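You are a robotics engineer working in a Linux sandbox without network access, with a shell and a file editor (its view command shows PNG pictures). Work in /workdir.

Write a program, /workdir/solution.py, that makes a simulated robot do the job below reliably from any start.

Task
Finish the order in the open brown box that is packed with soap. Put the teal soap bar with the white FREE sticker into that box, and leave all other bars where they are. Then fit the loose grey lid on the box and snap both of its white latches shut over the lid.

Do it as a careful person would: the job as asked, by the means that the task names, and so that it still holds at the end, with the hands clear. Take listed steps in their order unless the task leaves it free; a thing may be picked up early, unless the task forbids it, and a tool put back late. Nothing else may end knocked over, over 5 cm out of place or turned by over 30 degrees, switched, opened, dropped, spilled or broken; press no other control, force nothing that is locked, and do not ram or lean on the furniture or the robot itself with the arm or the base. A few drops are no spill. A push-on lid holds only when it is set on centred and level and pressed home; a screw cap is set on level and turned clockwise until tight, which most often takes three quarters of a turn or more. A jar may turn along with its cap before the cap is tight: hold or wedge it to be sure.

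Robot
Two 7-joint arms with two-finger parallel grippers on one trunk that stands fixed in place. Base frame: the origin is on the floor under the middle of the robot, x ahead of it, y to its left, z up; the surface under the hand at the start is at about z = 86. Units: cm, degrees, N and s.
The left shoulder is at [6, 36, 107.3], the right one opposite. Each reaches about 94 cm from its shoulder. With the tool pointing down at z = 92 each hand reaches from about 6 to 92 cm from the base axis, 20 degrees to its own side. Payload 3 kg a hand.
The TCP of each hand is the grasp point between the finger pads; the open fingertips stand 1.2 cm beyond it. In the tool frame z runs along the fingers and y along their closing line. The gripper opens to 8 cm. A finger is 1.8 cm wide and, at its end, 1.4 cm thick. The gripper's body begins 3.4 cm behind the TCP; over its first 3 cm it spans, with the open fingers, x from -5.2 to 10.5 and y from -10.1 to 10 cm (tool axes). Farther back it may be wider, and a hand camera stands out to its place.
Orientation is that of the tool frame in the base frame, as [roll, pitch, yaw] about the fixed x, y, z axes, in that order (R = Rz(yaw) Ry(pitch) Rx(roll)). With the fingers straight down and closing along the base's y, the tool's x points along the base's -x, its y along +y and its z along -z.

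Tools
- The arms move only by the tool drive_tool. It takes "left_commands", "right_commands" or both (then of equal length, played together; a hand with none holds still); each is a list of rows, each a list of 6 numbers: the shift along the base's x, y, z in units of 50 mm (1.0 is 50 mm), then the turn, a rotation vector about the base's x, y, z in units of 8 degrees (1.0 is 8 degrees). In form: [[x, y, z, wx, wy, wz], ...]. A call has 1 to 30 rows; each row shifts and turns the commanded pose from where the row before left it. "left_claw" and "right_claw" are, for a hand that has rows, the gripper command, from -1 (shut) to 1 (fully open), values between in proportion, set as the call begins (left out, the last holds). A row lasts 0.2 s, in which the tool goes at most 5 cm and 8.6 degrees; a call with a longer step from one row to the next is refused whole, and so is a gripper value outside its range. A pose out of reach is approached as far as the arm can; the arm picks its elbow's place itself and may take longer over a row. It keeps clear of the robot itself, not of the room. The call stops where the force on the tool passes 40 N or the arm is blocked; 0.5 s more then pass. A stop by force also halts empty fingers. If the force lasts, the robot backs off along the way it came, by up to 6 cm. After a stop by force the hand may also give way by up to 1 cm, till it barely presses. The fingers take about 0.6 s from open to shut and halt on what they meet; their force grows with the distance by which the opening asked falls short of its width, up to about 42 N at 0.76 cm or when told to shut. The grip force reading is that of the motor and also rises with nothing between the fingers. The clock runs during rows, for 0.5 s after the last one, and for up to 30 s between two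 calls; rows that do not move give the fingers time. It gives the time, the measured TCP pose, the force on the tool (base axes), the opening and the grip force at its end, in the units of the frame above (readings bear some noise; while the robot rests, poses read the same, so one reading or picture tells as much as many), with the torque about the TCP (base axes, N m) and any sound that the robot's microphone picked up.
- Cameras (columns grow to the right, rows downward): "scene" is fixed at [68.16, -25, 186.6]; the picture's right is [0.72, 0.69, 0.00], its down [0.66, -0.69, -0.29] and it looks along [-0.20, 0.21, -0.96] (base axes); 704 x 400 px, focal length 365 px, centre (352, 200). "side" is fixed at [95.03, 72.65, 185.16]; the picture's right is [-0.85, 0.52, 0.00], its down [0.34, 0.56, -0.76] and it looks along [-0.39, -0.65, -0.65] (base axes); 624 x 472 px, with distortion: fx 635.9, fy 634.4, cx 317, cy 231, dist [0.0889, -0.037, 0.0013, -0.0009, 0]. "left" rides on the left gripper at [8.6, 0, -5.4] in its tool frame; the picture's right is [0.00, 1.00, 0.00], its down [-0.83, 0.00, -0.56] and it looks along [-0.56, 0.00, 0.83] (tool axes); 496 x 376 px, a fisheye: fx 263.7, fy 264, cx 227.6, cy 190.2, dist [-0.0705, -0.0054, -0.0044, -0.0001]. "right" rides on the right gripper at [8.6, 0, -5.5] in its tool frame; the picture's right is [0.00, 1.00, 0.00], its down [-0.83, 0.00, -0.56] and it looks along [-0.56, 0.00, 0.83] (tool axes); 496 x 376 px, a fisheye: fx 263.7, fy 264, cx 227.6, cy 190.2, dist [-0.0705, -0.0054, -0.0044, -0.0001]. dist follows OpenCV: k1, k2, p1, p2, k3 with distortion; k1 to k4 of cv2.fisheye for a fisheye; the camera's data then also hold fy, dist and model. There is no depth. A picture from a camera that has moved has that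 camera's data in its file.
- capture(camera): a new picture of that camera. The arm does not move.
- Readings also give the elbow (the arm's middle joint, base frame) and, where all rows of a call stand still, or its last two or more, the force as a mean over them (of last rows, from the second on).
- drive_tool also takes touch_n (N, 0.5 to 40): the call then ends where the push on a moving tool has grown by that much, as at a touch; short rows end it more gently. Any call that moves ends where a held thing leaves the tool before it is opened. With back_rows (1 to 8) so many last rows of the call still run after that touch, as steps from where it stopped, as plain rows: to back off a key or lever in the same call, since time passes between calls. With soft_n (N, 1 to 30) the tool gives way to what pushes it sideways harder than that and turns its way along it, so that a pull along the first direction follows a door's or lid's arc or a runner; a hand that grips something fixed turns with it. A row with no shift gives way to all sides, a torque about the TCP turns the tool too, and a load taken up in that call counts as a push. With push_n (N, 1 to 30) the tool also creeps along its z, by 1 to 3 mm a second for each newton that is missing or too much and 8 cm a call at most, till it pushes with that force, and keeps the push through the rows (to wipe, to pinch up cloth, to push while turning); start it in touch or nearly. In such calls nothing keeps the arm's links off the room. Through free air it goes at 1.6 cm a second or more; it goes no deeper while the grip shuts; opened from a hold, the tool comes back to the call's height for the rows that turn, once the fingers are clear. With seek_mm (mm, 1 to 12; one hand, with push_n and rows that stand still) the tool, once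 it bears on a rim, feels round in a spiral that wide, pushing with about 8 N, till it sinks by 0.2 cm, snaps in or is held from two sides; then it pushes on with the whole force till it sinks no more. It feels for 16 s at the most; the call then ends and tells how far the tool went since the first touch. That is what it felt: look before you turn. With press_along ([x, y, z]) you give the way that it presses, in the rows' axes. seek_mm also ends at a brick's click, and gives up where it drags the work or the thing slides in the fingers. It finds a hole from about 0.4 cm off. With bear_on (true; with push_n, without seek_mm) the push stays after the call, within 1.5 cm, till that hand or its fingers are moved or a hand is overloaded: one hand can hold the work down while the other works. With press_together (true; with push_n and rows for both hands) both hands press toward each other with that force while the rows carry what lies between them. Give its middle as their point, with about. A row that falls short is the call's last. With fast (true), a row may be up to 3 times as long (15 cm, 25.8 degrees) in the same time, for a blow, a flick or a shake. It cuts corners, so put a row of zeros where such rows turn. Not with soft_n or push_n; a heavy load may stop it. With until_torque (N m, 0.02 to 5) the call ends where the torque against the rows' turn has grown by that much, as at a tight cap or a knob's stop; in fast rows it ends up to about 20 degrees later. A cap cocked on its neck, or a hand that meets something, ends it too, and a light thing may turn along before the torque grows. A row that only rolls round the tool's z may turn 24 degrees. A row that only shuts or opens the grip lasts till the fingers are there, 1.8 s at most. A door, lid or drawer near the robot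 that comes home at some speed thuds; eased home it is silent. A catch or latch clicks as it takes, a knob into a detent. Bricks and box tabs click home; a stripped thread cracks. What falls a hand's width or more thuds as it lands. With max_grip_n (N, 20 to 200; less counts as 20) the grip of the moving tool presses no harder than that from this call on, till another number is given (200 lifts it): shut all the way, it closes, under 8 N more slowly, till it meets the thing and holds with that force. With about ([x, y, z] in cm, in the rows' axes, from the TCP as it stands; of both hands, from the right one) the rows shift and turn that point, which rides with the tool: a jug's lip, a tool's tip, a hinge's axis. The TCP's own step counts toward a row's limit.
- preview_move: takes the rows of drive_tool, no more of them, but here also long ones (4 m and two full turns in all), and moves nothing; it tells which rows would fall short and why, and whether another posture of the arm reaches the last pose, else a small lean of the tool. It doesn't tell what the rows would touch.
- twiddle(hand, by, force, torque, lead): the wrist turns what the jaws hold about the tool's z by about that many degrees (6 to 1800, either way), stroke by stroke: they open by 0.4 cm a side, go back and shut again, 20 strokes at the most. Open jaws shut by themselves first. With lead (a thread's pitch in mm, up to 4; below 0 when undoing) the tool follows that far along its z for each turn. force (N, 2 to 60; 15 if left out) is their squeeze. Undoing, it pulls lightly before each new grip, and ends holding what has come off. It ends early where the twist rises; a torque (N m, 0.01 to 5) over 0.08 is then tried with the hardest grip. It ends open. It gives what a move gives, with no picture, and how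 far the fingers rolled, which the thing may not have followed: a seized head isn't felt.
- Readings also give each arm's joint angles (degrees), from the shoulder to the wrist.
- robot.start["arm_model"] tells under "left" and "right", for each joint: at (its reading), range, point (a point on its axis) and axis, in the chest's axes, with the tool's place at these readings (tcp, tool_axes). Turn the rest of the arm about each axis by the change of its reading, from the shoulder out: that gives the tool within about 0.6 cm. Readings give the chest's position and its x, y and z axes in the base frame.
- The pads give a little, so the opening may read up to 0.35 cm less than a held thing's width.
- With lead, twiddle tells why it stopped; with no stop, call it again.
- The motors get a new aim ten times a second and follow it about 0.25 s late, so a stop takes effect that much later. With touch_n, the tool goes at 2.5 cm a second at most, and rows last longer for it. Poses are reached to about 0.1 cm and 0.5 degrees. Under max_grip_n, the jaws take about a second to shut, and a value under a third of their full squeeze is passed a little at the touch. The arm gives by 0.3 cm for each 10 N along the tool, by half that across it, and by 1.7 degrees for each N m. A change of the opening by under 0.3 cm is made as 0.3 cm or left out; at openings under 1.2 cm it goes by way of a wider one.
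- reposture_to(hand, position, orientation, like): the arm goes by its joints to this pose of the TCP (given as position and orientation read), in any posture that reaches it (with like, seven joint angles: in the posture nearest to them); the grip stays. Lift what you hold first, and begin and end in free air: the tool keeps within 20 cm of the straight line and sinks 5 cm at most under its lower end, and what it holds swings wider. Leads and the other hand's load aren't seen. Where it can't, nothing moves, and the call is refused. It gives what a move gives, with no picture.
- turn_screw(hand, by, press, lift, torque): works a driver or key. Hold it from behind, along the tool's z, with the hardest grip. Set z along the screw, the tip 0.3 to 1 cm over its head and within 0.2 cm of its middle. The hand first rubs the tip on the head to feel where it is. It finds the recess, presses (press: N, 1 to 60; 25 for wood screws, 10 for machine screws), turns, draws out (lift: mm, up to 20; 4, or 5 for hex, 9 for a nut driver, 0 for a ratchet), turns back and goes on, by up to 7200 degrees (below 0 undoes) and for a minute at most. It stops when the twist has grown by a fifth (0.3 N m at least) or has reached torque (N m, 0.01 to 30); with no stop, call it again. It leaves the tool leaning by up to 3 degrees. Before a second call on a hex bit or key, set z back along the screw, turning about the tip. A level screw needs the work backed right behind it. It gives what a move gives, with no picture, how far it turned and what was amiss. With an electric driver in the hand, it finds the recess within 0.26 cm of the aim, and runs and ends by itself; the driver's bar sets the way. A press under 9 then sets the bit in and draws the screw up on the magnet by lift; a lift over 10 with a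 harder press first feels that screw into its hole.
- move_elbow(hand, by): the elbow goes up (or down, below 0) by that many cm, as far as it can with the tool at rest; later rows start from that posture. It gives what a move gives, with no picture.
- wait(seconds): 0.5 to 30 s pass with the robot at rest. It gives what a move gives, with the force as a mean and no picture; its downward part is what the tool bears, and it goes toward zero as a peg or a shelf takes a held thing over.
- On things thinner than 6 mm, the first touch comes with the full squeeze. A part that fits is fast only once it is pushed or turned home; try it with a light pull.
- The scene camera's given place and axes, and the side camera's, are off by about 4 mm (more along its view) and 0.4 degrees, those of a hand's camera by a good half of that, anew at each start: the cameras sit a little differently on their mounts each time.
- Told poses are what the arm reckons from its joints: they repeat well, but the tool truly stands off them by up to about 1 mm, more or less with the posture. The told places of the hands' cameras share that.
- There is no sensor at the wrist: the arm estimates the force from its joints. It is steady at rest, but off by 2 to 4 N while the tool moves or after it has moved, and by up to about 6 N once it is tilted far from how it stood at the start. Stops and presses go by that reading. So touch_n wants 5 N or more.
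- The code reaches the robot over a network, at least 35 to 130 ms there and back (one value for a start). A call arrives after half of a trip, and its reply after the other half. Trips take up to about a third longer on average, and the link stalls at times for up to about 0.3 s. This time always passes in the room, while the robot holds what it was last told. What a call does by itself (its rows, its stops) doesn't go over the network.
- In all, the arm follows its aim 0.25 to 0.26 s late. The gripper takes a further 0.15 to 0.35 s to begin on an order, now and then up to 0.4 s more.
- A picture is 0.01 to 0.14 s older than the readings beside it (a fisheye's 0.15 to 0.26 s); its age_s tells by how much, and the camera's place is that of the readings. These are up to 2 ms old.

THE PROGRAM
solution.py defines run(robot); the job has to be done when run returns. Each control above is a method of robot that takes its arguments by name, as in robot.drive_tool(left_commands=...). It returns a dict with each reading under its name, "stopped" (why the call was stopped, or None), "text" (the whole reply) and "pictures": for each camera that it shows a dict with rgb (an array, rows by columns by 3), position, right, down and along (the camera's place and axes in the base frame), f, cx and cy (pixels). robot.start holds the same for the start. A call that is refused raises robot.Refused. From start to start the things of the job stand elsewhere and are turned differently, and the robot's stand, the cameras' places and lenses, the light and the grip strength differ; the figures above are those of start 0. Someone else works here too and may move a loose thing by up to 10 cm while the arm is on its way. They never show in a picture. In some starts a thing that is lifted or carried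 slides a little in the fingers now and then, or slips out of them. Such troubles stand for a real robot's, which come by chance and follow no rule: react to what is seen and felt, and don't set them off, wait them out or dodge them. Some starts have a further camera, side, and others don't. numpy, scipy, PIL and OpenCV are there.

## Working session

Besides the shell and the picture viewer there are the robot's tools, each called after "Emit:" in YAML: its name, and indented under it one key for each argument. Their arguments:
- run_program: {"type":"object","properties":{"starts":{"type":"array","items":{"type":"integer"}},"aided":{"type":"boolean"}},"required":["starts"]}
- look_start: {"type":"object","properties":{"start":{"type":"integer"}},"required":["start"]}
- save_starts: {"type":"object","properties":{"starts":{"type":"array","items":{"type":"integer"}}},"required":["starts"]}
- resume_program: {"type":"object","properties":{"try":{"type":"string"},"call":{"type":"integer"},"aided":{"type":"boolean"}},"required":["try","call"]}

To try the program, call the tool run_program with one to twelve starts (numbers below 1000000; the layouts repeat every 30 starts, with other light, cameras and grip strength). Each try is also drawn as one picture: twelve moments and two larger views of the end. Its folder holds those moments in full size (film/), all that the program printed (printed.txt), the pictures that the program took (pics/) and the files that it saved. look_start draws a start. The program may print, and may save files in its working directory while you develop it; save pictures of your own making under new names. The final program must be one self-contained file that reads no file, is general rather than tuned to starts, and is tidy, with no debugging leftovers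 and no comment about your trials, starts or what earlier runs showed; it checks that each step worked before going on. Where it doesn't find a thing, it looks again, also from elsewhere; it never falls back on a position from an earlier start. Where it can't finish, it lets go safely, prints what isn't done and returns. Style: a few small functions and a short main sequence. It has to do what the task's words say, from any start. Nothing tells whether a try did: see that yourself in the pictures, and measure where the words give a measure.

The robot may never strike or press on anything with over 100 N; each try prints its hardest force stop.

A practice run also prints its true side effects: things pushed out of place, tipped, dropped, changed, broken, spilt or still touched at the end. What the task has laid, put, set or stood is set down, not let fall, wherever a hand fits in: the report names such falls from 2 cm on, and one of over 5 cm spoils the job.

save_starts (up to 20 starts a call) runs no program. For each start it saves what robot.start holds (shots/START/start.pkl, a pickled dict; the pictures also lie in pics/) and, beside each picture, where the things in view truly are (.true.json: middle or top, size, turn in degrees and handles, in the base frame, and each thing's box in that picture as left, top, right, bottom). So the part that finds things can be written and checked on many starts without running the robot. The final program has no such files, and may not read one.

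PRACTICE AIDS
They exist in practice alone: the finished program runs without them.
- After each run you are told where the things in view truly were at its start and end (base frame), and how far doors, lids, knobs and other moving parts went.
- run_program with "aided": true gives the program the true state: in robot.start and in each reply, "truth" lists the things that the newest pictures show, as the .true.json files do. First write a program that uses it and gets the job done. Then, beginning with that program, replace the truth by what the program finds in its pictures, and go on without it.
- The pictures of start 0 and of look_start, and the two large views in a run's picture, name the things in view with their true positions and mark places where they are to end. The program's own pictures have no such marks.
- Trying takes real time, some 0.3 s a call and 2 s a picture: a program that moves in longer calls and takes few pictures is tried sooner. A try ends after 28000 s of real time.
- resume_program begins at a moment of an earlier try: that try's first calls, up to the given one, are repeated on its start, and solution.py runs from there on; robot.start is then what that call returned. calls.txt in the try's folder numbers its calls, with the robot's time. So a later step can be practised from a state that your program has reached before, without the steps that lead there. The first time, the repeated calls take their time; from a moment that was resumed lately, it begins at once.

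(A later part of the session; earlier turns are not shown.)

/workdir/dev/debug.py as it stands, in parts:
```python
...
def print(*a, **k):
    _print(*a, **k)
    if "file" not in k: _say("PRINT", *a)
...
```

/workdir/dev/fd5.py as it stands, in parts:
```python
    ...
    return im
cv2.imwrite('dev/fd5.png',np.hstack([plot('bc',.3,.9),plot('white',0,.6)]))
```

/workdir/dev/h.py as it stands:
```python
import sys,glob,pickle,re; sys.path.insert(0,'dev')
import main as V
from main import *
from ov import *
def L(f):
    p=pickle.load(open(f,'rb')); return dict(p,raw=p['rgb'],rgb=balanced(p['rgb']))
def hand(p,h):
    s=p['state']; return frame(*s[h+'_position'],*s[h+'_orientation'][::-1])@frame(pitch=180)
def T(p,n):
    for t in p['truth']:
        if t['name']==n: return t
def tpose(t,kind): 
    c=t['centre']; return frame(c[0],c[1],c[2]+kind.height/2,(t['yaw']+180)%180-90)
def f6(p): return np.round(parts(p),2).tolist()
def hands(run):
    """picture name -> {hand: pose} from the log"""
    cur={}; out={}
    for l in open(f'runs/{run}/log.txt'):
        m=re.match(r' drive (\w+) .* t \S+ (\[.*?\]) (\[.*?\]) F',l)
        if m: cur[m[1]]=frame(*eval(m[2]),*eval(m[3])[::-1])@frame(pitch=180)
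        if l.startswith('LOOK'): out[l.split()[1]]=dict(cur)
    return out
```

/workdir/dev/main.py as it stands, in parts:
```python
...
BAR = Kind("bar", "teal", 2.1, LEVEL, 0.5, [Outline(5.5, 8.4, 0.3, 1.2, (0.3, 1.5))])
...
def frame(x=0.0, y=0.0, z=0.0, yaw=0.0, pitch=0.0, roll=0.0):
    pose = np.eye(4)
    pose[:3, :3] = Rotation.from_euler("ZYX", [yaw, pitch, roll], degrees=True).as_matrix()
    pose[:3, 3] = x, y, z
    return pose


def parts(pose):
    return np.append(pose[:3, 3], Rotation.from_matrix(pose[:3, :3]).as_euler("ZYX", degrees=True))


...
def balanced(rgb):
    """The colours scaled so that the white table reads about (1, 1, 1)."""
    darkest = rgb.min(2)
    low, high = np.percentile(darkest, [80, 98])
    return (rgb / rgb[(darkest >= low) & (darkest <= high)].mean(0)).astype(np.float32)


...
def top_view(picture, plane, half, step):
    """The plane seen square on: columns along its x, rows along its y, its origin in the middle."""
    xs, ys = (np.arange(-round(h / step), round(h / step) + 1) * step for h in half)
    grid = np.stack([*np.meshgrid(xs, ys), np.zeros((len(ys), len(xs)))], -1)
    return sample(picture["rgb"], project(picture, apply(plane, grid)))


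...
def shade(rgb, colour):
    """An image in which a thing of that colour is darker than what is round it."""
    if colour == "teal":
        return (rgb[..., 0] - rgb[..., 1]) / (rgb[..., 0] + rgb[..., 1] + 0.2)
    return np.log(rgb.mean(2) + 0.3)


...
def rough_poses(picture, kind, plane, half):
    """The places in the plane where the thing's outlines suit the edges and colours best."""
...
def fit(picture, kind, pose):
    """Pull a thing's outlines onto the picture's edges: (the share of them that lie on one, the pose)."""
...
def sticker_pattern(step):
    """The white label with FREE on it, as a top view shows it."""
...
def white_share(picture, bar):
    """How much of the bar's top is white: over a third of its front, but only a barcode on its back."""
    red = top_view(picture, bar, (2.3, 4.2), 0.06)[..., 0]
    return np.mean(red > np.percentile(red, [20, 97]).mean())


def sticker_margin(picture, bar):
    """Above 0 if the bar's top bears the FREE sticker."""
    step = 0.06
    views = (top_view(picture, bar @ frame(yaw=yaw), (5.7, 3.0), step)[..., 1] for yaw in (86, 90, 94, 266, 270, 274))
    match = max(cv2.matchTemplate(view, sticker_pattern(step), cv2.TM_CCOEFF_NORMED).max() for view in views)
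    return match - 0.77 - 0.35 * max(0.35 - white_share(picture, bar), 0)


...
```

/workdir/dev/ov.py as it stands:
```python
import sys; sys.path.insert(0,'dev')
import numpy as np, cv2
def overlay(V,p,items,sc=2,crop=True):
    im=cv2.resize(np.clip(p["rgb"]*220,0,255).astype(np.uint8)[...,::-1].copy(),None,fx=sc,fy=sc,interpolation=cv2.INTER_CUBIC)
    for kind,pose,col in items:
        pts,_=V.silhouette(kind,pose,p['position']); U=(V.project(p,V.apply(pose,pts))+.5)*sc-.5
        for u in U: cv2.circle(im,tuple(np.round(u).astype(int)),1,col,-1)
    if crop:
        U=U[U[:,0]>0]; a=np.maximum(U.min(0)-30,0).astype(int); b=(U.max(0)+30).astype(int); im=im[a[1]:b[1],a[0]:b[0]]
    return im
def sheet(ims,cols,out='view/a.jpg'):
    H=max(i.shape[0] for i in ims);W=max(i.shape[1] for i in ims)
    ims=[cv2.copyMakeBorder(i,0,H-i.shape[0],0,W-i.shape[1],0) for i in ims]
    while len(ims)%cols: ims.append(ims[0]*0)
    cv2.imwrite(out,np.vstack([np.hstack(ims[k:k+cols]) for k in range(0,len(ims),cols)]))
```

Emit:
run_program:
  starts: [688,720,754,787,818,849,881,912,945,977,1013,1046]

```text
start 688: the program ran to its end; ended at 210 s after 114 calls; force stops 0; side effects: none; picture: runs/023_start688/film.png
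truly, at the start (base frame, cm): stickered soap bar middle [38.4, 19.4, 87.0], turned 61.0 degrees; storage box middle [68.7, -8.2, 93.0], turned -88.0 degrees; left box-one latch middle [68.1, 6.6, 98.2], turned to 170.0 degrees (shut 0.0, open 170.0); right box-one latch middle [69.2, -23.1, 98.2], turned to 170.0 degrees (shut 0.0, open 170.0); soap bar middle [66.6, -13.9, 93.6], turned -87.0 degrees; soap bar middle [66.2, -2.3, 93.6], turned -88.0 degrees; soap bar middle [66.0, -14.1, 91.5], turned -88.0 degrees; soap bar middle [65.5, -2.5, 91.5], turned -88.0 degrees; soap bar middle [65.6, -14.2, 89.4], turned -88.0 degrees; soap bar middle [73.9, -13.7, 93.7], turned -86.0 degrees; soap bar middle [73.4, -2.0, 93.7], turned -89.0 degrees; soap bar middle [65.1, -2.6, 89.4], turned -88.0 degrees; soap bar middle [65.2, -14.2, 87.3], turned -88.0 degrees; soap bar middle [73.5, -13.9, 91.6], turned -87.0 degrees; soap bar middle [73.0, -2.2, 91.6], turned -89.0 degrees
truly, at the end (base frame, cm): stickered soap bar middle [66.1, -3.7, 95.7], turned 92.0 degrees; storage box middle [68.7, -8.2, 93.0], turned -88.0 degrees; left box-one latch middle [68.1, 5.6, 100.1], turned to -0.0 degrees (shut 0.0, open 170.0); right box-one latch middle [69.2, -22.1, 100.1], turned to -0.0 degrees (shut 0.0, open 170.0); box lid middle [68.7, -8.2, 99.6], turned -88.0 degrees; soap bar middle [66.2, -2.3, 93.6], turned -88.0 degrees; soap bar middle [66.6, -13.9, 93.6], turned -87.0 degrees; soap bar middle [73.4, -2.0, 93.6], turned -89.0 degrees; soap bar middle [73.8, -13.7, 93.6], turned -87.0 degrees; soap bar middle [66.0, -14.1, 91.5], turned -88.0 degrees; soap bar middle [73.4, -13.9, 91.5], turned -87.0 degrees; soap bar middle [65.1, -2.6, 89.4], turned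 -88.0 degrees; soap bar middle [65.6, -14.2, 89.4], turned -88.0 degrees; soap bar middle [65.2, -14.2, 87.3], turned -88.0 degrees; soap bar middle [83.8, 14.7, 87.0], turned -89.0 degrees
truly, parts that move: left box-one latch turns from 0 (shut) to 170 (open) degrees: 170 at the start, -0 to 170 on the way, -0 at the end; right box-one latch turns from 0 (shut) to 170 (open) degrees: 170 at the start, -0 to 170 on the way, -0 at the end
Done.

start 720: the program ran to its end; ended at 192 s after 96 calls; force stops 0; side effects: none; picture: runs/023_start720/film.png
truly, at the start (base frame, cm): stickered soap bar middle [47.8, 16.0, 87.0], turned 30.0 degrees; storage box middle [68.7, -13.3, 93.0], turned -88.0 degrees; left box-one latch middle [68.1, 1.6, 98.2], turned to 170.0 degrees (shut 0.0, open 170.0); right box-one latch middle [69.2, -28.1, 98.2], turned to 170.0 degrees (shut 0.0, open 170.0); soap bar middle [66.6, -18.9, 93.6], turned -87.0 degrees; soap bar middle [66.0, -19.1, 91.5], turned -88.0 degrees; soap bar middle [66.2, -7.4, 93.6], turned -88.0 degrees; soap bar middle [73.8, -18.7, 93.7], turned -86.0 degrees; soap bar middle [65.5, -7.5, 91.5], turned -88.0 degrees; soap bar middle [65.6, -19.2, 89.4], turned -88.0 degrees; soap bar middle [73.5, -18.9, 91.6], turned -87.0 degrees; soap bar middle [65.1, -7.6, 89.4], turned -88.0 degrees; soap bar middle [73.4, -7.0, 93.7], turned -89.0 degrees; soap bar middle [65.2, -19.2, 87.3], turned -88.0 degrees; soap bar middle [73.1, -19.0, 89.5], turned -87.0 degrees; soap bar middle [64.8, -7.6, 87.3], turned -88.0 degrees
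truly, at the end (base frame, cm): stickered soap bar middle [65.9, -8.4, 95.7], turned 92.0 degrees; storage box middle [68.7, -13.3, 93.0], turned -88.0 degrees; left box-one latch middle [68.2, 0.6, 100.1], turned to -0.0 degrees (shut 0.0, open 170.0); right box-one latch middle [69.2, -27.1, 100.1], turned to -0.0 degrees (shut 0.0, open 170.0); box lid middle [68.7, -13.3, 99.6], turned -88.0 degrees; soap bar middle [66.2, -7.3, 93.6], turned -88.0 degrees; soap bar middle [66.6, -18.9, 93.6], turned -87.0 degrees; soap bar middle [73.4, -7.0, 93.6], turned -89.0 degrees; soap bar middle [73.8, -18.7, 93.6], turned -87.0 degrees; soap bar middle [66.0, -19.1, 91.5], turned -88.0 degrees; soap bar middle [65.5, -7.5, 91.5], turned -88.0 degrees; soap bar middle [65.6, -19.2, 89.4], turned -88.0 degrees; soap bar middle [65.1, -7.6, 89.4], turned -88.0 degrees; soap bar middle [83.8, 9.7, 87.0], turned -89.0 degrees
truly, parts that move: left box-one latch turns from 0 (shut) to 170 (open) degrees: 170 at the start, -0 to 170 on the way, -0 at the end; right box-one latch turns from 0 (shut) to 170 (open) degrees: 170 at the start, -0 to 170 on the way, -0 at the end
Done.

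start 754: the program ran to its end; ended at 182 s after 93 calls; force stops 0; side effects: none; picture: runs/023_start754/film.png
truly, at the start (base frame, cm): stickered soap bar middle [59.4, 32.0, 87.0], turned -178.0 degrees; storage box middle [73.7, -13.2, 93.0], turned -88.0 degrees; left box-one latch middle [73.1, 1.6, 98.2], turned to 170.0 degrees (shut 0.0, open 170.0); right box-one latch middle [74.2, -28.1, 98.2], turned to 170.0 degrees (shut 0.0, open 170.0); soap bar middle [71.6, -18.9, 93.6], turned -87.0 degrees; soap bar middle [71.0, -19.1, 91.5], turned -88.0 degrees; soap bar middle [71.2, -7.3, 93.6], turned -88.0 degrees; soap bar middle [70.6, -19.2, 89.4], turned -88.0 degrees
truly, at the end (base frame, cm): stickered soap bar middle [71.2, -8.7, 95.7], turned 92.0 degrees; storage box middle [73.7, -13.3, 93.0], turned -88.0 degrees; left box-one latch middle [73.1, 0.6, 100.1], turned to -0.0 degrees (shut 0.0, open 170.0); right box-one latch middle [74.2, -27.1, 100.1], turned to -0.0 degrees (shut 0.0, open 170.0); box lid middle [73.7, -13.3, 99.6], turned -88.0 degrees; soap bar middle [71.2, -7.3, 93.6], turned -88.0 degrees; soap bar middle [71.6, -18.9, 93.6], turned -87.0 degrees; soap bar middle [78.4, -7.0, 93.6], turned -89.0 degrees; soap bar middle [78.8, -18.7, 93.6], turned -87.0 degrees; soap bar middle [71.0, -19.1, 91.5], turned -88.0 degrees; soap bar middle [78.0, -19.0, 89.4], turned -87.0 degrees; soap bar middle [88.8, 9.7, 87.0], turned -89.0 degrees
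truly, parts that move: left box-one latch turns from 0 (shut) to 170 (open) degrees: 170 at the start, -0 to 170 on the way, -0 at the end; right box-one latch turns from 0 (shut) to 170 (open) degrees: 170 at the start, -0 to 170 on the way, -0 at the end
Done.

start 787: the program ran to its end; ended at 251 s after 123 calls; force stops 0; side effects: none; picture: runs/023_start787/film.png
truly, at the start (base frame, cm): stickered soap bar middle [46.5, 18.4, 87.0], turned -16.0 degrees; storage box middle [63.7, -13.2, 93.0], turned -88.0 degrees; left box-one latch middle [63.1, 1.6, 98.2], turned to 170.0 degrees (shut 0.0, open 170.0); right box-one latch middle [64.2, -28.1, 98.2], turned to 170.0 degrees (shut 0.0, open 170.0); soap bar middle [61.6, -18.9, 93.6], turned -87.0 degrees; soap bar middle [61.0, -19.1, 91.5], turned -88.0 degrees; soap bar middle [68.9, -18.7, 93.7], turned -86.0 degrees; soap bar middle [68.5, -18.9, 91.6], turned -87.0 degrees; soap bar middle [60.6, -19.2, 89.4], turned -88.0 degrees; soap bar middle [68.1, -19.0, 89.5], turned -87.0 degrees; soap bar middle [60.2, -19.2, 87.3], turned -88.0 degrees; soap bar middle [61.2, -7.3, 93.6], turned -88.0 degrees; soap bar middle [67.6, -18.9, 87.4], turned -86.0 degrees; soap bar middle [60.5, -7.5, 91.5], turned -88.0 degrees; soap bar middle [68.4, -7.0, 93.7], turned -89.0 degrees; soap bar middle [68.0, -7.2, 91.6], turned -89.0 degrees
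truly, at the end (base frame, cm): stickered soap bar middle [60.9, -8.5, 95.7], turned -89.0 degrees; storage box middle [63.7, -13.2, 93.0], turned -88.0 degrees; left box-one latch middle [63.1, 0.6, 100.1], turned to -0.0 degrees (shut 0.0, open 170.0); right box-one latch middle [64.2, -27.0, 100.1], turned to -0.0 degrees (shut 0.0, open 170.0); box lid middle [63.7, -13.2, 99.6], turned -88.0 degrees; soap bar middle [61.2, -7.3, 93.6], turned -88.0 degrees; soap bar middle [61.6, -18.9, 93.6], turned -87.0 degrees; soap bar middle [68.4, -7.0, 93.6], turned -89.0 degrees; soap bar middle [68.8, -18.7, 93.6], turned -87.0 degrees; soap bar middle [60.5, -7.5, 91.5], turned -88.0 degrees; soap bar middle [61.0, -19.1, 91.5], turned -88.0 degrees; soap bar middle [68.0, -7.2, 91.5], turned -88.0 degrees; soap bar middle [68.4, -18.9, 91.5], turned -87.0 degrees; soap bar middle [60.6, -19.2, 89.4], turned -88.0 degrees; soap bar middle [67.6, -7.2, 89.4], turned -89.0 degrees; soap bar middle [68.0, -18.9, 89.4], turned -87.0 degrees
truly, parts that move: left box-one latch turns from 0 (shut) to 170 (open) degrees: 170 at the start, -0 to 170 on the way, -0 at the end; right box-one latch turns from 0 (shut) to 170 (open) degrees: 170 at the start, -0 to 170 on the way, -0 at the end
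pack_bar: what the left hand held slipped out
Done.

start 818: the program ran to its end; ended at 180 s after 92 calls; force stops 0; side effects: none; picture: runs/023_start818/film.png
truly, at the start (base frame, cm): stickered soap bar middle [51.5, 33.3, 87.0], turned -101.0 degrees; storage box middle [63.7, -13.2, 93.0], turned -88.0 degrees; left box-one latch middle [63.1, 1.6, 98.2], turned to 170.0 degrees (shut 0.0, open 170.0); right box-one latch middle [64.2, -28.1, 98.2], turned to 170.0 degrees (shut 0.0, open 170.0); soap bar middle [61.6, -18.9, 93.6], turned -87.0 degrees; soap bar middle [61.0, -19.1, 91.5], turned -88.0 degrees; soap bar middle [60.6, -19.2, 89.4], turned -88.0 degrees; soap bar middle [68.9, -18.7, 93.7], turned -86.0 degrees; soap bar middle [61.2, -7.3, 93.6], turned -88.0 degrees; soap bar middle [60.2, -19.2, 87.3], turned -88.0 degrees; box lid middle [39.0, -10.0, 86.7], turned -90.0 degrees; soap bar middle [73.1, 35.5, 88.4], turned -150.0 degrees; soap bar middle [68.5, -18.9, 91.6], turned -87.0 degrees; soap bar middle [60.5, -7.5, 91.5], turned -88.0 degrees; soap bar middle [68.4, -7.0, 93.7], turned -89.0 degrees; soap bar middle [68.1, -19.0, 89.5], turned -87.0 degrees
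truly, at the end (base frame, cm): stickered soap bar middle [61.0, -8.2, 95.7], turned -88.0 degrees; storage box middle [63.7, -13.1, 93.0], turned -88.0 degrees; left box-one latch middle [63.1, 0.7, 100.1], turned to -0.0 degrees (shut 0.0, open 170.0); right box-one latch middle [64.2, -26.9, 100.1], turned to -0.0 degrees (shut 0.0, open 170.0); box lid middle [63.7, -13.1, 99.6], turned -87.0 degrees; soap bar middle [61.2, -7.2, 93.6], turned -88.0 degrees; soap bar middle [61.6, -18.8, 93.6], turned -87.0 degrees; soap bar middle [68.4, -6.9, 93.6], turned -89.0 degrees; soap bar middle [68.8, -18.6, 93.6], turned -87.0 degrees; soap bar middle [68.4, -18.7, 91.5], turned -87.0 degrees; soap bar middle [60.6, -19.0, 89.4], turned -88.0 degrees; soap bar middle [59.8, -7.5, 87.3], turned -88.0 degrees; soap bar middle [60.2, -19.0, 87.3], turned -88.0 degrees; soap bar middle [78.8, 9.7, 87.0], turned -89.0 degrees
truly, parts that move: left box-one latch turns from 0 (shut) to 170 (open) degrees: 170 at the start, -0 to 170 on the way, -0 at the end; right box-one latch turns from 0 (shut) to 170 (open) degrees: 170 at the start, -0 to 170 on the way, -0 at the end
Done.

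start 849: the program ran to its end; ended at 181 s after 92 calls; force stops 0; side effects: none; picture: runs/023_start849/film.png
truly, at the start (base frame, cm): stickered soap bar middle [39.8, 30.3, 87.0], turned 154.0 degrees; storage box middle [68.7, -13.2, 93.0], turned -88.0 degrees; left box-one latch middle [68.1, 1.6, 98.2], turned to 170.0 degrees (shut 0.0, open 170.0); right box-one latch middle [69.2, -28.1, 98.2], turned to 170.0 degrees (shut 0.0, open 170.0); soap bar middle [66.6, -18.9, 93.6], turned -87.0 degrees; soap bar middle [66.0, -19.1, 91.5], turned -88.0 degrees; soap bar middle [65.6, -19.2, 89.4], turned -88.0 degrees; soap bar middle [73.9, -18.7, 93.7], turned -86.0 degrees; soap bar middle [66.2, -7.3, 93.6], turned -88.0 degrees; soap bar middle [78.1, 35.5, 88.4], turned -150.0 degrees; soap bar middle [65.2, -19.2, 87.3], turned -88.0 degrees; soap bar middle [73.5, -18.9, 91.6], turned -87.0 degrees; soap bar middle [73.4, -7.0, 93.7], turned -89.0 degrees; soap bar middle [65.5, -7.5, 91.5], turned -88.0 degrees; soap bar middle [73.1, -19.0, 89.5], turned -87.0 degrees; box lid middle [44.0, -10.0, 86.7], turned -90.0 degrees
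truly, at the end (base frame, cm): stickered soap bar middle [65.9, -8.3, 95.7], turned 92.0 degrees; storage box middle [68.7, -13.2, 93.0], turned -88.0 degrees; left box-one latch middle [68.2, 0.6, 100.1], turned to -0.0 degrees (shut 0.0, open 170.0); right box-one latch middle [69.2, -27.0, 100.1], turned to -0.0 degrees (shut 0.0, open 170.0); box lid middle [68.7, -13.2, 99.6], turned -88.0 degrees; soap bar middle [66.2, -7.3, 93.6], turned -88.0 degrees; soap bar middle [66.6, -18.9, 93.6], turned -87.0 degrees; soap bar middle [73.4, -7.0, 93.6], turned -89.0 degrees; soap bar middle [73.8, -18.7, 93.6], turned -87.0 degrees; soap bar middle [65.5, -7.5, 91.5], turned -88.0 degrees; soap bar middle [66.0, -19.1, 91.5], turned -88.0 degrees; soap bar middle [73.0, -7.2, 91.5], turned -88.0 degrees; soap bar middle [65.1, -7.6, 89.4], turned -88.0 degrees; soap bar middle [65.6, -19.2, 89.4], turned -88.0 degrees; soap bar middle [64.8, -7.6, 87.3], turned -88.0 degrees; soap bar middle [65.2, -19.1, 87.3], turned -88.0 degrees
truly, parts that move: left box-one latch turns from 0 (shut) to 170 (open) degrees: 170 at the start, -0 to 170 on the way, -0 at the end; right box-one latch turns from 0 (shut) to 170 (open) degrees: 170 at the start, -0 to 170 on the way, -0 at the end
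Done.

start 881: the program ran to its end; ended at 193 s after 100 calls; force stops 0; side effects: none; picture: runs/023_start881/film.png
truly, at the start (base frame, cm): stickered soap bar middle [53.6, 28.4, 87.0], turned 74.0 degrees; storage box middle [68.7, -8.2, 93.0], turned -88.0 degrees; left box-one latch middle [68.1, 6.6, 98.2], turned to 170.0 degrees (shut 0.0, open 170.0); right box-one latch middle [69.2, -23.1, 98.2], turned to 170.0 degrees (shut 0.0, open 170.0); soap bar middle [66.6, -13.9, 93.6], turned -87.0 degrees; soap bar middle [66.0, -14.1, 91.5], turned -88.0 degrees; soap bar middle [65.6, -14.2, 89.4], turned -88.0 degrees; soap bar middle [73.9, -13.7, 93.7], turned -86.0 degrees; soap bar middle [65.2, -14.2, 87.3], turned -88.0 degrees
truly, at the end (base frame, cm): stickered soap bar middle [66.3, -4.0, 95.7], turned 93.0 degrees; storage box middle [68.7, -8.4, 93.0], turned -88.0 degrees; left box-one latch middle [68.2, 5.4, 100.1], turned to -0.0 degrees (shut 0.0, open 170.0); right box-one latch middle [69.3, -22.2, 100.1], turned to -0.0 degrees (shut 0.0, open 170.0); box lid middle [68.7, -8.4, 99.6], turned -88.0 degrees; soap bar middle [66.3, -2.5, 93.6], turned -88.0 degrees; soap bar middle [66.6, -14.1, 93.6], turned -87.0 degrees; soap bar middle [73.4, -2.2, 93.6], turned -89.0 degrees; soap bar middle [73.9, -13.9, 93.6], turned -87.0 degrees; soap bar middle [65.6, -2.7, 91.5], turned -88.0 degrees; soap bar middle [66.0, -14.3, 91.5], turned -88.0 degrees; soap bar middle [73.0, -2.3, 91.5], turned -88.0 degrees; soap bar middle [73.5, -14.1, 91.5], turned -87.0 degrees; soap bar middle [65.2, -2.8, 89.4], turned -88.0 degrees; soap bar middle [65.6, -14.4, 89.4], turned -88.0 degrees; soap bar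 middle [73.1, -14.1, 89.4], turned -87.0 degrees
truly, parts that move: left box-one latch turns from 0 (shut) to 170 (open) degrees: 170 at the start, -0 to 170 on the way, -0 at the end; right box-one latch turns from 0 (shut) to 170 (open) degrees: 170 at the start, -0 to 170 on the way, -0 at the end
Done.

start 912: the program ran to its end; ended at 188 s after 97 calls; force stops 0; side effects: none; picture: runs/023_start912/film.png
truly, at the start (base frame, cm): stickered soap bar middle [31.8, 16.5, 87.0], turned -25.0 degrees; storage box middle [63.7, -8.3, 93.0], turned -88.0 degrees; left box-one latch middle [63.1, 6.6, 98.2], turned to 170.0 degrees (shut 0.0, open 170.0); right box-one latch middle [64.2, -23.1, 98.2], turned to 170.0 degrees (shut 0.0, open 170.0); soap bar middle [61.6, -13.9, 93.6], turned -87.0 degrees; soap bar middle [61.0, -14.1, 91.5], turned -88.0 degrees; soap bar middle [68.9, -13.7, 93.7], turned -86.0 degrees; soap bar middle [60.6, -14.2, 89.4], turned -88.0 degrees; soap bar middle [61.2, -2.4, 93.6], turned -88.0 degrees; soap bar middle [68.4, -2.0, 93.7], turned -89.0 degrees; soap bar middle [68.5, -13.9, 91.6], turned -87.0 degrees; soap bar middle [60.2, -14.2, 87.3], turned -88.0 degrees; soap bar middle [60.5, -2.5, 91.5], turned -88.0 degrees; soap bar middle [68.0, -2.2, 91.6], turned -89.0 degrees; soap bar middle [60.1, -2.6, 89.4], turned -88.0 degrees
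truly, at the end (base frame, cm): stickered soap bar middle [61.2, -3.5, 95.7], turned -88.0 degrees; storage box middle [63.7, -8.3, 93.0], turned -88.0 degrees; left box-one latch middle [63.1, 5.5, 100.1], turned to -0.0 degrees (shut 0.0, open 170.0); right box-one latch middle [64.2, -22.1, 100.1], turned to -0.0 degrees (shut 0.0, open 170.0); box lid middle [63.7, -8.3, 99.6], turned -87.0 degrees; soap bar middle [61.2, -2.4, 93.6], turned -88.0 degrees; soap bar middle [61.6, -14.0, 93.6], turned -87.0 degrees; soap bar middle [68.3, -2.0, 93.6], turned -89.0 degrees; soap bar middle [68.8, -13.8, 93.6], turned -87.0 degrees; soap bar middle [60.5, -2.6, 91.5], turned -88.0 degrees; soap bar middle [67.9, -2.2, 91.5], turned -88.0 degrees; soap bar middle [78.8, 14.7, 87.0], turned -89.0 degrees
truly, parts that move: left box-one latch turns from 0 (shut) to 170 (open) degrees: 170 at the start, -0 to 170 on the way, -0 at the end; right box-one latch turns from 0 (shut) to 170 (open) degrees: 170 at the start, -0 to 170 on the way, -0 at the end
Done.

start 945: the program ran to its end; ended at 181 s after 90 calls; force stops 0; side effects: none; picture: runs/023_start945/film.png
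truly, at the start (base frame, cm): stickered soap bar middle [36.7, 26.4, 87.0], turned -93.0 degrees; storage box middle [68.7, -8.2, 93.0], turned -88.0 degrees; left box-one latch middle [68.1, 6.6, 98.2], turned to 170.0 degrees (shut 0.0, open 170.0); right box-one latch middle [69.2, -23.1, 98.2], turned to 170.0 degrees (shut 0.0, open 170.0); soap bar middle [66.6, -13.9, 93.6], turned -87.0 degrees; soap bar middle [66.0, -14.1, 91.5], turned -88.0 degrees; soap bar middle [66.2, -2.3, 93.6], turned -88.0 degrees; soap bar middle [65.6, -14.2, 89.4], turned -88.0 degrees; soap bar middle [73.9, -13.7, 93.7], turned -86.0 degrees; soap bar middle [65.5, -2.5, 91.5], turned -88.0 degrees; soap bar middle [65.2, -14.2, 87.3], turned -88.0 degrees; soap bar middle [73.4, -2.0, 93.7], turned -89.0 degrees; soap bar middle [73.5, -13.9, 91.6], turned -87.0 degrees; soap bar middle [65.1, -2.6, 89.4], turned -88.0 degrees; box lid middle [44.0, -5.0, 86.7], turned -90.0 degrees; soap bar middle [73.0, -2.2, 91.6], turned -89.0 degrees
truly, at the end (base frame, cm): stickered soap bar middle [66.0, -3.5, 95.7], turned -88.0 degrees; storage box middle [68.7, -8.2, 93.0], turned -88.0 degrees; left box-one latch middle [68.2, 5.6, 100.1], turned to -0.0 degrees (shut 0.0, open 170.0); right box-one latch middle [69.2, -22.0, 100.1], turned to -0.0 degrees (shut 0.0, open 170.0); box lid middle [68.7, -8.2, 99.6], turned -88.0 degrees; soap bar middle [66.2, -2.3, 93.6], turned -88.0 degrees; soap bar middle [66.6, -13.9, 93.6], turned -87.0 degrees; soap bar middle [73.4, -2.0, 93.6], turned -89.0 degrees; soap bar middle [73.8, -13.7, 93.6], turned -87.0 degrees; soap bar middle [73.4, -13.9, 91.5], turned -87.0 degrees; soap bar middle [65.6, -14.2, 89.4], turned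 -88.0 degrees; soap bar middle [64.8, -2.6, 87.3], turned -88.0 degrees; soap bar middle [65.2, -14.1, 87.3], turned -88.0 degrees; soap bar middle [83.8, 14.7, 87.0], turned -89.0 degrees
truly, parts that move: left box-one latch turns from 0 (shut) to 170 (open) degrees: 170 at the start, 0 to 170 on the way, -0 at the end; right box-one latch turns from 0 (shut) to 170 (open) degrees: 170 at the start, -0 to 170 on the way, -0 at the end
Done.

start 977: the program ran to its end; ended at 606 s after 288 calls; force stops 0; side effects: none; picture: runs/023_start977/film.png
truly, at the start (base frame, cm): stickered soap bar middle [77.7, 27.1, 87.0], turned -40.0 degrees; storage box middle [73.7, -8.2, 93.0], turned -88.0 degrees; left box-one latch middle [73.1, 6.6, 98.2], turned to 170.0 degrees (shut 0.0, open 170.0); right box-one latch middle [74.2, -23.1, 98.2], turned to 170.0 degrees (shut 0.0, open 170.0); soap bar middle [71.6, -13.9, 93.6], turned -87.0 degrees; soap bar middle [71.2, -2.3, 93.6], turned -88.0 degrees; soap bar middle [71.0, -14.1, 91.5], turned -88.0 degrees; box lid middle [49.0, -5.0, 86.7], turned -90.0 degrees; soap bar middle [70.5, -2.5, 91.5], turned -88.0 degrees; soap bar middle [78.9, -13.7, 93.7], turned -86.0 degrees; soap bar middle [70.6, -14.2, 89.4], turned -88.0 degrees; soap bar middle [70.1, -2.6, 89.4], turned -88.0 degrees; soap bar middle [78.5, -13.9, 91.6], turned -87.0 degrees
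truly, at the end (base frame, cm): stickered soap bar middle [77.7, 27.1, 87.0], turned -40.0 degrees; storage box middle [73.7, -8.2, 93.0], turned -88.0 degrees; left box-one latch middle [73.1, 6.6, 98.2], turned to 170.0 degrees (shut 0.0, open 170.0); right box-one latch middle [74.2, -23.1, 98.2], turned to 170.0 degrees (shut 0.0, open 170.0); soap bar middle [83.1, 40.5, 88.4], turned -150.0 degrees; soap bar middle [71.6, -13.9, 93.6], turned -87.0 degrees; soap bar middle [88.8, 14.7, 87.0], turned -89.0 degrees; soap bar middle [78.9, -13.7, 93.7], turned -86.0 degrees; soap bar middle [71.0, -14.1, 91.5], turned -88.0 degrees; soap bar middle [81.7, 44.9, 87.0], turned -164.0 degrees; soap bar middle [78.5, -13.9, 91.6], turned -87.0 degrees; soap bar middle [100.2, 28.2, 89.1], turned -137.0 degrees; soap bar middle [70.6, -14.2, 89.4], turned -88.0 degrees; soap bar middle [78.0, 51.6, 89.1], turned -122.0 degrees; soap bar middle [78.1, -14.0, 89.5], turned -87.0 degrees; soap bar middle [78.4, -2.0, 93.7], turned -89.0 degrees
truly, parts that move: left box-one latch turns from 0 (shut) to 170 (open) degrees: 170 at the start, 170 to 170 on the way, 170 at the end; right box-one latch turns from 0 (shut) to 170 (open) degrees: 170 at the start, 170 to 170 on the way, 170 at the end
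pack_bar: the bar is not where it was seen
pack_bar: the bar is not where it was seen
pack_bar: the bar is not where it was seen
pack_bar: the bar is not where it was seen
pack_bar: the bar is not where it was seen
pack_bar: the bar is not where it was seen
pack_bar: the bar is not where it was seen
pack_bar: the bar is not where it was seen
Not done: put the bar in the box, fit the lid, shut the left latch, shut the right latch

start 1013: the program ran to its end; ended at 177 s after 90 calls; force stops 0; side effects: none; picture: runs/023_start1013/film.png
truly, at the start (base frame, cm): stickered soap bar middle [39.5, 28.4, 87.0], turned 130.0 degrees; storage box middle [68.7, -13.2, 93.0], turned -88.0 degrees; left box-one latch middle [68.1, 1.6, 98.2], turned to 170.0 degrees (shut 0.0, open 170.0); right box-one latch middle [69.2, -28.1, 98.2], turned to 170.0 degrees (shut 0.0, open 170.0); soap bar middle [66.6, -18.9, 93.6], turned -87.0 degrees; soap bar middle [66.0, -19.1, 91.5], turned -88.0 degrees; soap bar middle [65.6, -19.2, 89.4], turned -88.0 degrees; soap bar middle [66.2, -7.3, 93.6], turned -88.0 degrees; soap bar middle [73.9, -18.7, 93.7], turned -86.0 degrees; soap bar middle [65.2, -19.2, 87.3], turned -88.0 degrees; soap bar middle [65.5, -7.5, 91.5], turned -88.0 degrees; box lid middle [44.0, -10.0, 86.7], turned -90.0 degrees; soap bar middle [73.5, -18.9, 91.6], turned -87.0 degrees; soap bar middle [65.1, -7.6, 89.4], turned -88.0 degrees; soap bar middle [73.1, -19.0, 89.5], turned -87.0 degrees; soap bar middle [73.4, -7.0, 93.7], turned -89.0 degrees
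truly, at the end (base frame, cm): stickered soap bar middle [65.9, -8.5, 95.7], turned 92.0 degrees; storage box middle [68.7, -13.3, 93.0], turned -88.0 degrees; left box-one latch middle [68.1, 0.5, 100.1], turned to -0.0 degrees (shut 0.0, open 170.0); right box-one latch middle [69.2, -27.1, 100.1], turned to -0.0 degrees (shut 0.0, open 170.0); box lid middle [68.7, -13.3, 99.6], turned -88.0 degrees; soap bar middle [66.2, -7.4, 93.6], turned -88.0 degrees; soap bar middle [66.6, -19.0, 93.6], turned -87.0 degrees; soap bar middle [73.4, -7.0, 93.6], turned -89.0 degrees; soap bar middle [73.8, -18.8, 93.6], turned -87.0 degrees; soap bar middle [66.0, -19.2, 91.5], turned -88.0 degrees; soap bar middle [73.4, -18.9, 91.5], turned -87.0 degrees; soap bar middle [65.6, -19.2, 89.4], turned -88.0 degrees; soap bar middle [65.1, -7.6, 89.4], turned -88.0 degrees; soap bar middle [65.2, -19.2, 87.3], turned -88.0 degrees; soap bar middle [64.8, -7.7, 87.3], turned -88.0 degrees; soap bar middle [83.8, 9.7, 87.0], turned -89.0 degrees
truly, parts that move: left box-one latch turns from 0 (shut) to 170 (open) degrees: 170 at the start, -0 to 170 on the way, -0 at the end; right box-one latch turns from 0 (shut) to 170 (open) degrees: 170 at the start, -0 to 170 on the way, -0 at the end
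Done.

start 1046: the program ran to its end; ended at 220 s after 110 calls; force stops 0; side effects: none; picture: runs/023_start1046/film.png
truly, at the start (base frame, cm): stickered soap bar middle [51.0, 43.8, 87.0], turned -115.0 degrees; storage box middle [73.7, -8.3, 93.0], turned -88.0 degrees; left box-one latch middle [73.1, 6.6, 98.2], turned to 170.0 degrees (shut 0.0, open 170.0); right box-one latch middle [74.2, -23.1, 98.2], turned to 170.0 degrees (shut 0.0, open 170.0); soap bar middle [71.6, -14.0, 93.6], turned -87.0 degrees; soap bar middle [71.0, -14.1, 91.5], turned -88.0 degrees; box lid middle [49.0, -5.0, 86.7], turned -90.0 degrees
truly, at the end (base frame, cm): stickered soap bar middle [71.0, -3.4, 95.7], turned -88.0 degrees; storage box middle [73.7, -8.3, 93.0], turned -88.0 degrees; left box-one latch middle [73.1, 5.5, 100.1], turned to -0.0 degrees (shut 0.0, open 170.0); right box-one latch middle [74.2, -22.1, 100.1], turned to -0.0 degrees (shut 0.0, open 170.0); box lid middle [73.7, -8.3, 99.6], turned -88.0 degrees; soap bar middle [71.6, -14.0, 93.6], turned -87.0 degrees; soap bar middle [71.2, -2.4, 93.6], turned -88.0 degrees; soap bar middle [78.8, -13.7, 93.6], turned -87.0 degrees; soap bar middle [78.4, -2.0, 93.6], turned -89.0 degrees; soap bar middle [71.0, -14.1, 91.5], turned -88.0 degrees; soap bar middle [70.5, -2.5, 91.5], turned -88.0 degrees; soap bar middle [78.4, -13.9, 91.5], turned -87.0 degrees; soap bar middle [78.0, -2.2, 91.5], turned -88.0 degrees; soap bar middle [70.6, -14.2, 89.4], turned -88.0 degrees; soap bar middle [70.1, -2.6, 89.4], turned -88.0 degrees; soap bar middle [70.2, -14.2, 87.3], turned -88.0 degrees
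truly, parts that move: left box-one latch turns from 0 (shut) to 170 (open) degrees: 170 at the start, -0 to 170 on the way, -0 at the end; right box-one latch turns from 0 (shut) to 170 (open) degrees: 170 at the start, -0 to 170 on the way, -0 at the end
Done.
```

View /workdir/runs/023_start977/film.png

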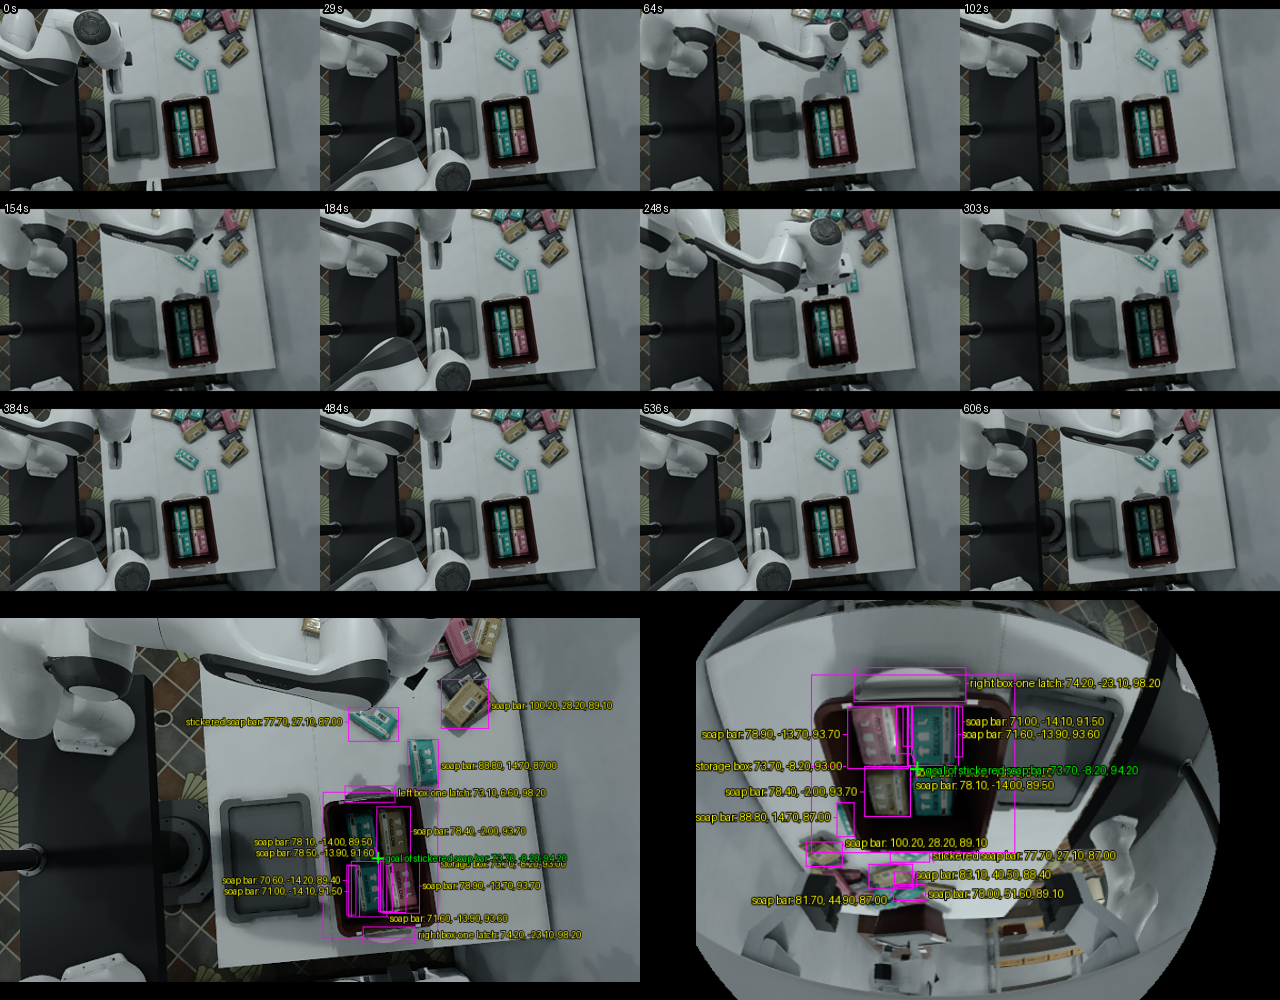

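```bash
cd /workdir; ls runs/023_start977 runs/023_start977/pics | head -50 | tr '\n' ' '; ls runs/023_start977/pics | wc -l; f=$(ls runs/023_start977/pics/*left.json | sed -n 5p); cat $f
```

```text
runs/023_start977: calls.txt film film.png pics printed.txt solution.py  runs/023_start977/pics: 000_left.json 000_left.png 000_right.json 000_right.png 000_scene.json 000_scene.png 000_side.json 000_side.png 003_left.json 003_left.png 004_right.json 004_right.png 005_scene.json 005_scene.png 008_left.json 008_left.png 011_right.json 011_right.png 012_left.json 012_left.png 013_right.json 013_right.png 017_left.json 017_left.png 018_right.json 018_right.png 020_scene.json 020_scene.png 026_left.json 026_left.png 029_left.json 029_left.png 031_left.json 031_left.png 034_left.json 034_left.png 036_left.json 036_left.png 039_left.json 039_left.png 041_left.json 296
{"position": [41.23, 24.14, 130.51], "right": [0.0037, 1.0, -0.0003], "down": [0.9445, -0.0033, 0.3283], "along": [0.3283, -0.0015, -0.9445], "f": 263.7, "cx": 227.6, "cy": 190.2, "fy": 264.0, "dist": [-0.0705, -0.0054, -0.0044, -0.0001], "model": "fisheye", "age_s": 0.198}
```

```bash
cd /workdir; cat > dev/rp.py <<'E'
import sys,json; sys.path.insert(0,'dev')
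from h import *
from PIL import Image
def P(f):
    j=json.load(open(f+'.json')); j={k:(np.array(v) if isinstance(v,list) else v) for k,v in j.items()}
    raw=np.array(Image.open(f+'.png').convert('RGB')); return dict(j,raw=raw,rgb=balanced(raw))
def cands(p,plane=frame(60,5,88.1),half=(45,55)):
    out=[]
    for r in rough_poses(p,BAR,plane,half):
        sh,pose=fit(p,BAR,r); out.append((round(float(sticker_margin(p,pose)),3),round(float(sh),2),np.round(parts(pose)[[0,1,3]],1).tolist(),round(float(white_share(p,pose)),2),int(norm(p['position']-pose[:3,3]))))
    return sorted(out,reverse=True)
if __name__=='__main__':
    for f in sys.argv[2:]:
        p=P(f'runs/{sys.argv[1]}/pics/{f}'); print(f,p['position'],cands(p)[:3])
E
ls runs/023_start977/pics/*.png | xargs -n1 basename | sed -n 12,30p | tr '\n' ' '; python3 dev/rp.py 023_start977 017_left 018_right 020_scene 026_left 029_left 031_left
```

```text
017_left.png 018_right.png 020_scene.png 026_left.png 029_left.png 031_left.png 034_left.png 036_left.png 039_left.png 041_left.png 044_left.png 049_left.png 050_right.png 051_scene.png 054_left.png 057_right.png 058_left.png 059_right.png 063_left.png 017_left [ 41.23  24.14 130.51] [(-0.053, 0.68, [77.6, 26.9, 51.1], 0.37, 55), (-0.115, 0.32, [88.5, 10.4, 0.8], 0.52, 65), (-0.116, 0.61, [88.4, 14.7, 1.2], 0.38, 64)]
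018_right [ 41.2  -14.02 130.48] [(-0.052, 0.82, [79.5, 55.0, -32.8], 0.23, 89), (-0.057, 0.71, [77.1, 27.4, 47.7], 0.38, 69), (-0.083, 0.52, [77.0, -15.4, 4.4], 0.29, 55)]
020_scene [ 60.7   -4.22 193.15] [(0.22, 0.32, [85.3, 51.6, -28.4], 0.32, 121), (0.098, 1.0, [76.7, 26.5, 50.9], 0.4, 110), (-0.124, 0.55, [70.6, -3.7, 1.3], 0.35, 105)]
026_left [ 70.04  31.99 107.57] [(0.139, 0.94, [78.0, 27.0, 50.6], 0.38, 21), (-0.22, 0.64, [88.8, 14.6, 2.7], 0.29, 32), (-0.242, 0.24, [88.8, 9.7, 0.1], 0.63, 35)]
029_left [71.43 32.56 97.47] [(0.001, 0.42, [81.5, 24.1, 52.6], 0.52, 16), (-0.02, 0.73, [77.7, 27.2, 49.4], 0.3, 12), (-0.135, 0.44, [88.0, 15.7, 6.3], 0.35, 25)]
031_left [ 71.41  32.43 107.48] [(0.098, 0.68, [77.6, 27.2, 49.3], 0.37, 21), (-0.182, 0.3, [88.6, 10.3, 0.2], 0.61, 34), (-0.2, 0.5, [88.5, 15.5, 1.7], 0.3, 30)]
```

```bash
cd /workdir; cat > dev/rp2.py <<'E'
from rp import *
a=[P(f'runs/023_start977/pics/{f}') for f in ('026_left','029_left')]
b=frame(77.7,27.15,88.1,49.5)
vs=[np.clip(top_view(p,b@frame(yaw=90),(5.7,3.0),0.023)*200,0,255).astype(np.uint8)[:,:496] for p in a]
cv2.imwrite('dev/fd2.png',np.vstack([np.hstack([p['raw'] for p in a]),np.hstack(vs)])[...,::-1])
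E
cd dev; ln -sfn ../runs runs; python3 -c "import os;os.chdir('..');import sys;sys.path.insert(0,'dev');exec(open('dev/rp2.py').read())"; rm runs
```

```text
(no output)
```

View /workdir/dev/fd2.png

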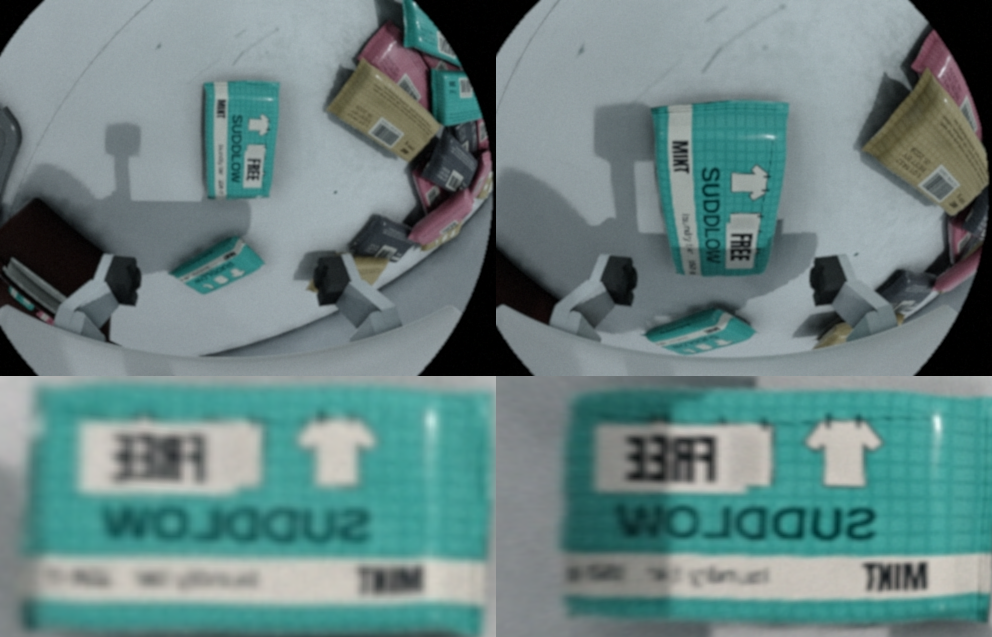

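```bash
cd /workdir; cat > dev/sh1.py <<'E'
import sys; sys.path.insert(0,'dev')
from rp import *
from multiprocessing import Pool
# near views of the last two batches, added to the stored candidates
def work(f):
    p=P(f[:-4])
    if p['position'][2]>112 or p['along'][2]>-0.6: return []
    c=p['position']; out=[]
    plane=frame(c[0],c[1],88.1)
    for r in rough_poses(p,BAR,plane,(20,20))[:3]:
        sh,pose=fit(p,BAR,r)
        if sh>0.5: out.append(dict(f=f,share=sh,pose=pose,d=norm(c-pose[:3,3]),view=top_view(p,pose@frame(yaw=90),(5.7,3.0),0.06)))
    return out
fs=sorted(glob.glob('runs/02[23]_*/pics/*left.png'))
fs=[f for f in fs if '977' not in f or int(f.split('/')[-1][:3])<45]
with Pool(2) as Q: R=sum(Q.map(work,fs,8),[])
print(len(R)); pickle.dump(R+pickle.load(open('dev/fd2.pkl','rb')),open('dev/sh1.pkl','wb'))
E
time OMP_NUM_THREADS=1 OPENBLAS_NUM_THREADS=1 python3 dev/sh1.py
cat > dev/sh2.py <<'E'
import sys; sys.path.insert(0,'dev')
from h import *
R=pickle.load(open('dev/sh1.pkl','rb')); S=sticker_pattern(0.06)
def m(v): return max(cv2.matchTemplate(np.ascontiguousarray(x),S,cv2.TM_CCOEFF_NORMED).max() for x in (v,v[::-1,::-1]))
for r in R:
    v=r['view']; g=v[...,1]
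    light=cv2.morphologyEx(g-0.43*v[...,0],cv2.MORPH_CLOSE,np.ones((21,21)))+0.02
    r['v0']=m(g); r['v1']=m(g/light)
    red=v[12:-12,25:-25,0]; r['w0']=np.mean(red>np.percentile(red,[20,97]).mean())
    s=shade(v[12:-12,25:-25],'teal'); r['w1']=np.mean(s>np.percentile(s,[20,97]).mean())
def plot(kx,ky,xl,xh,lo,hi):
    im=np.full((440,420,3),255,np.uint8)
    X=lambda x:int(36+(x-xl)/(xh-xl)*380); Y=lambda y:int(415-(y-lo)/(hi-lo)*405)
    for x in np.linspace(xl,xh,6): cv2.line(im,(X(x),0),(X(x),420),(220,)*3); cv2.putText(im,f"{x:.2f}",(X(x)-18,434),0,.4,(0,0,0))
    for y in np.linspace(lo,hi,6): cv2.line(im,(36,Y(y)),(420,Y(y)),(220,)*3); cv2.putText(im,f"{y:.2f}",(2,Y(y)+4),0,.4,(0,0,0))
    cv2.putText(im,f"{ky} over {kx}",(60,16),0,.5,(0,0,0))
    for r in R: cv2.circle(im,(X(r[kx]),Y(r[ky])),4 if '977' in r['f'] else 1,(0,0,255) if r['d']<35 else (0,160,0) if r['d']<68 else (255,0,0) if 'scene' not in r['f'] else (0,0,0),1 if '977' in r['f'] else -1)
    return im
cv2.imwrite('dev/fd5.png',np.hstack([plot('v0','v1',.5,1,.5,1),plot('v0','w1',.5,1,0.1,.6),plot('v1','w1',.5,1,.1,.6)]))
E
python3 dev/sh2.py
```

```text
129
real	0m25.647s
user	0m44.508s
sys	0m2.013s
```

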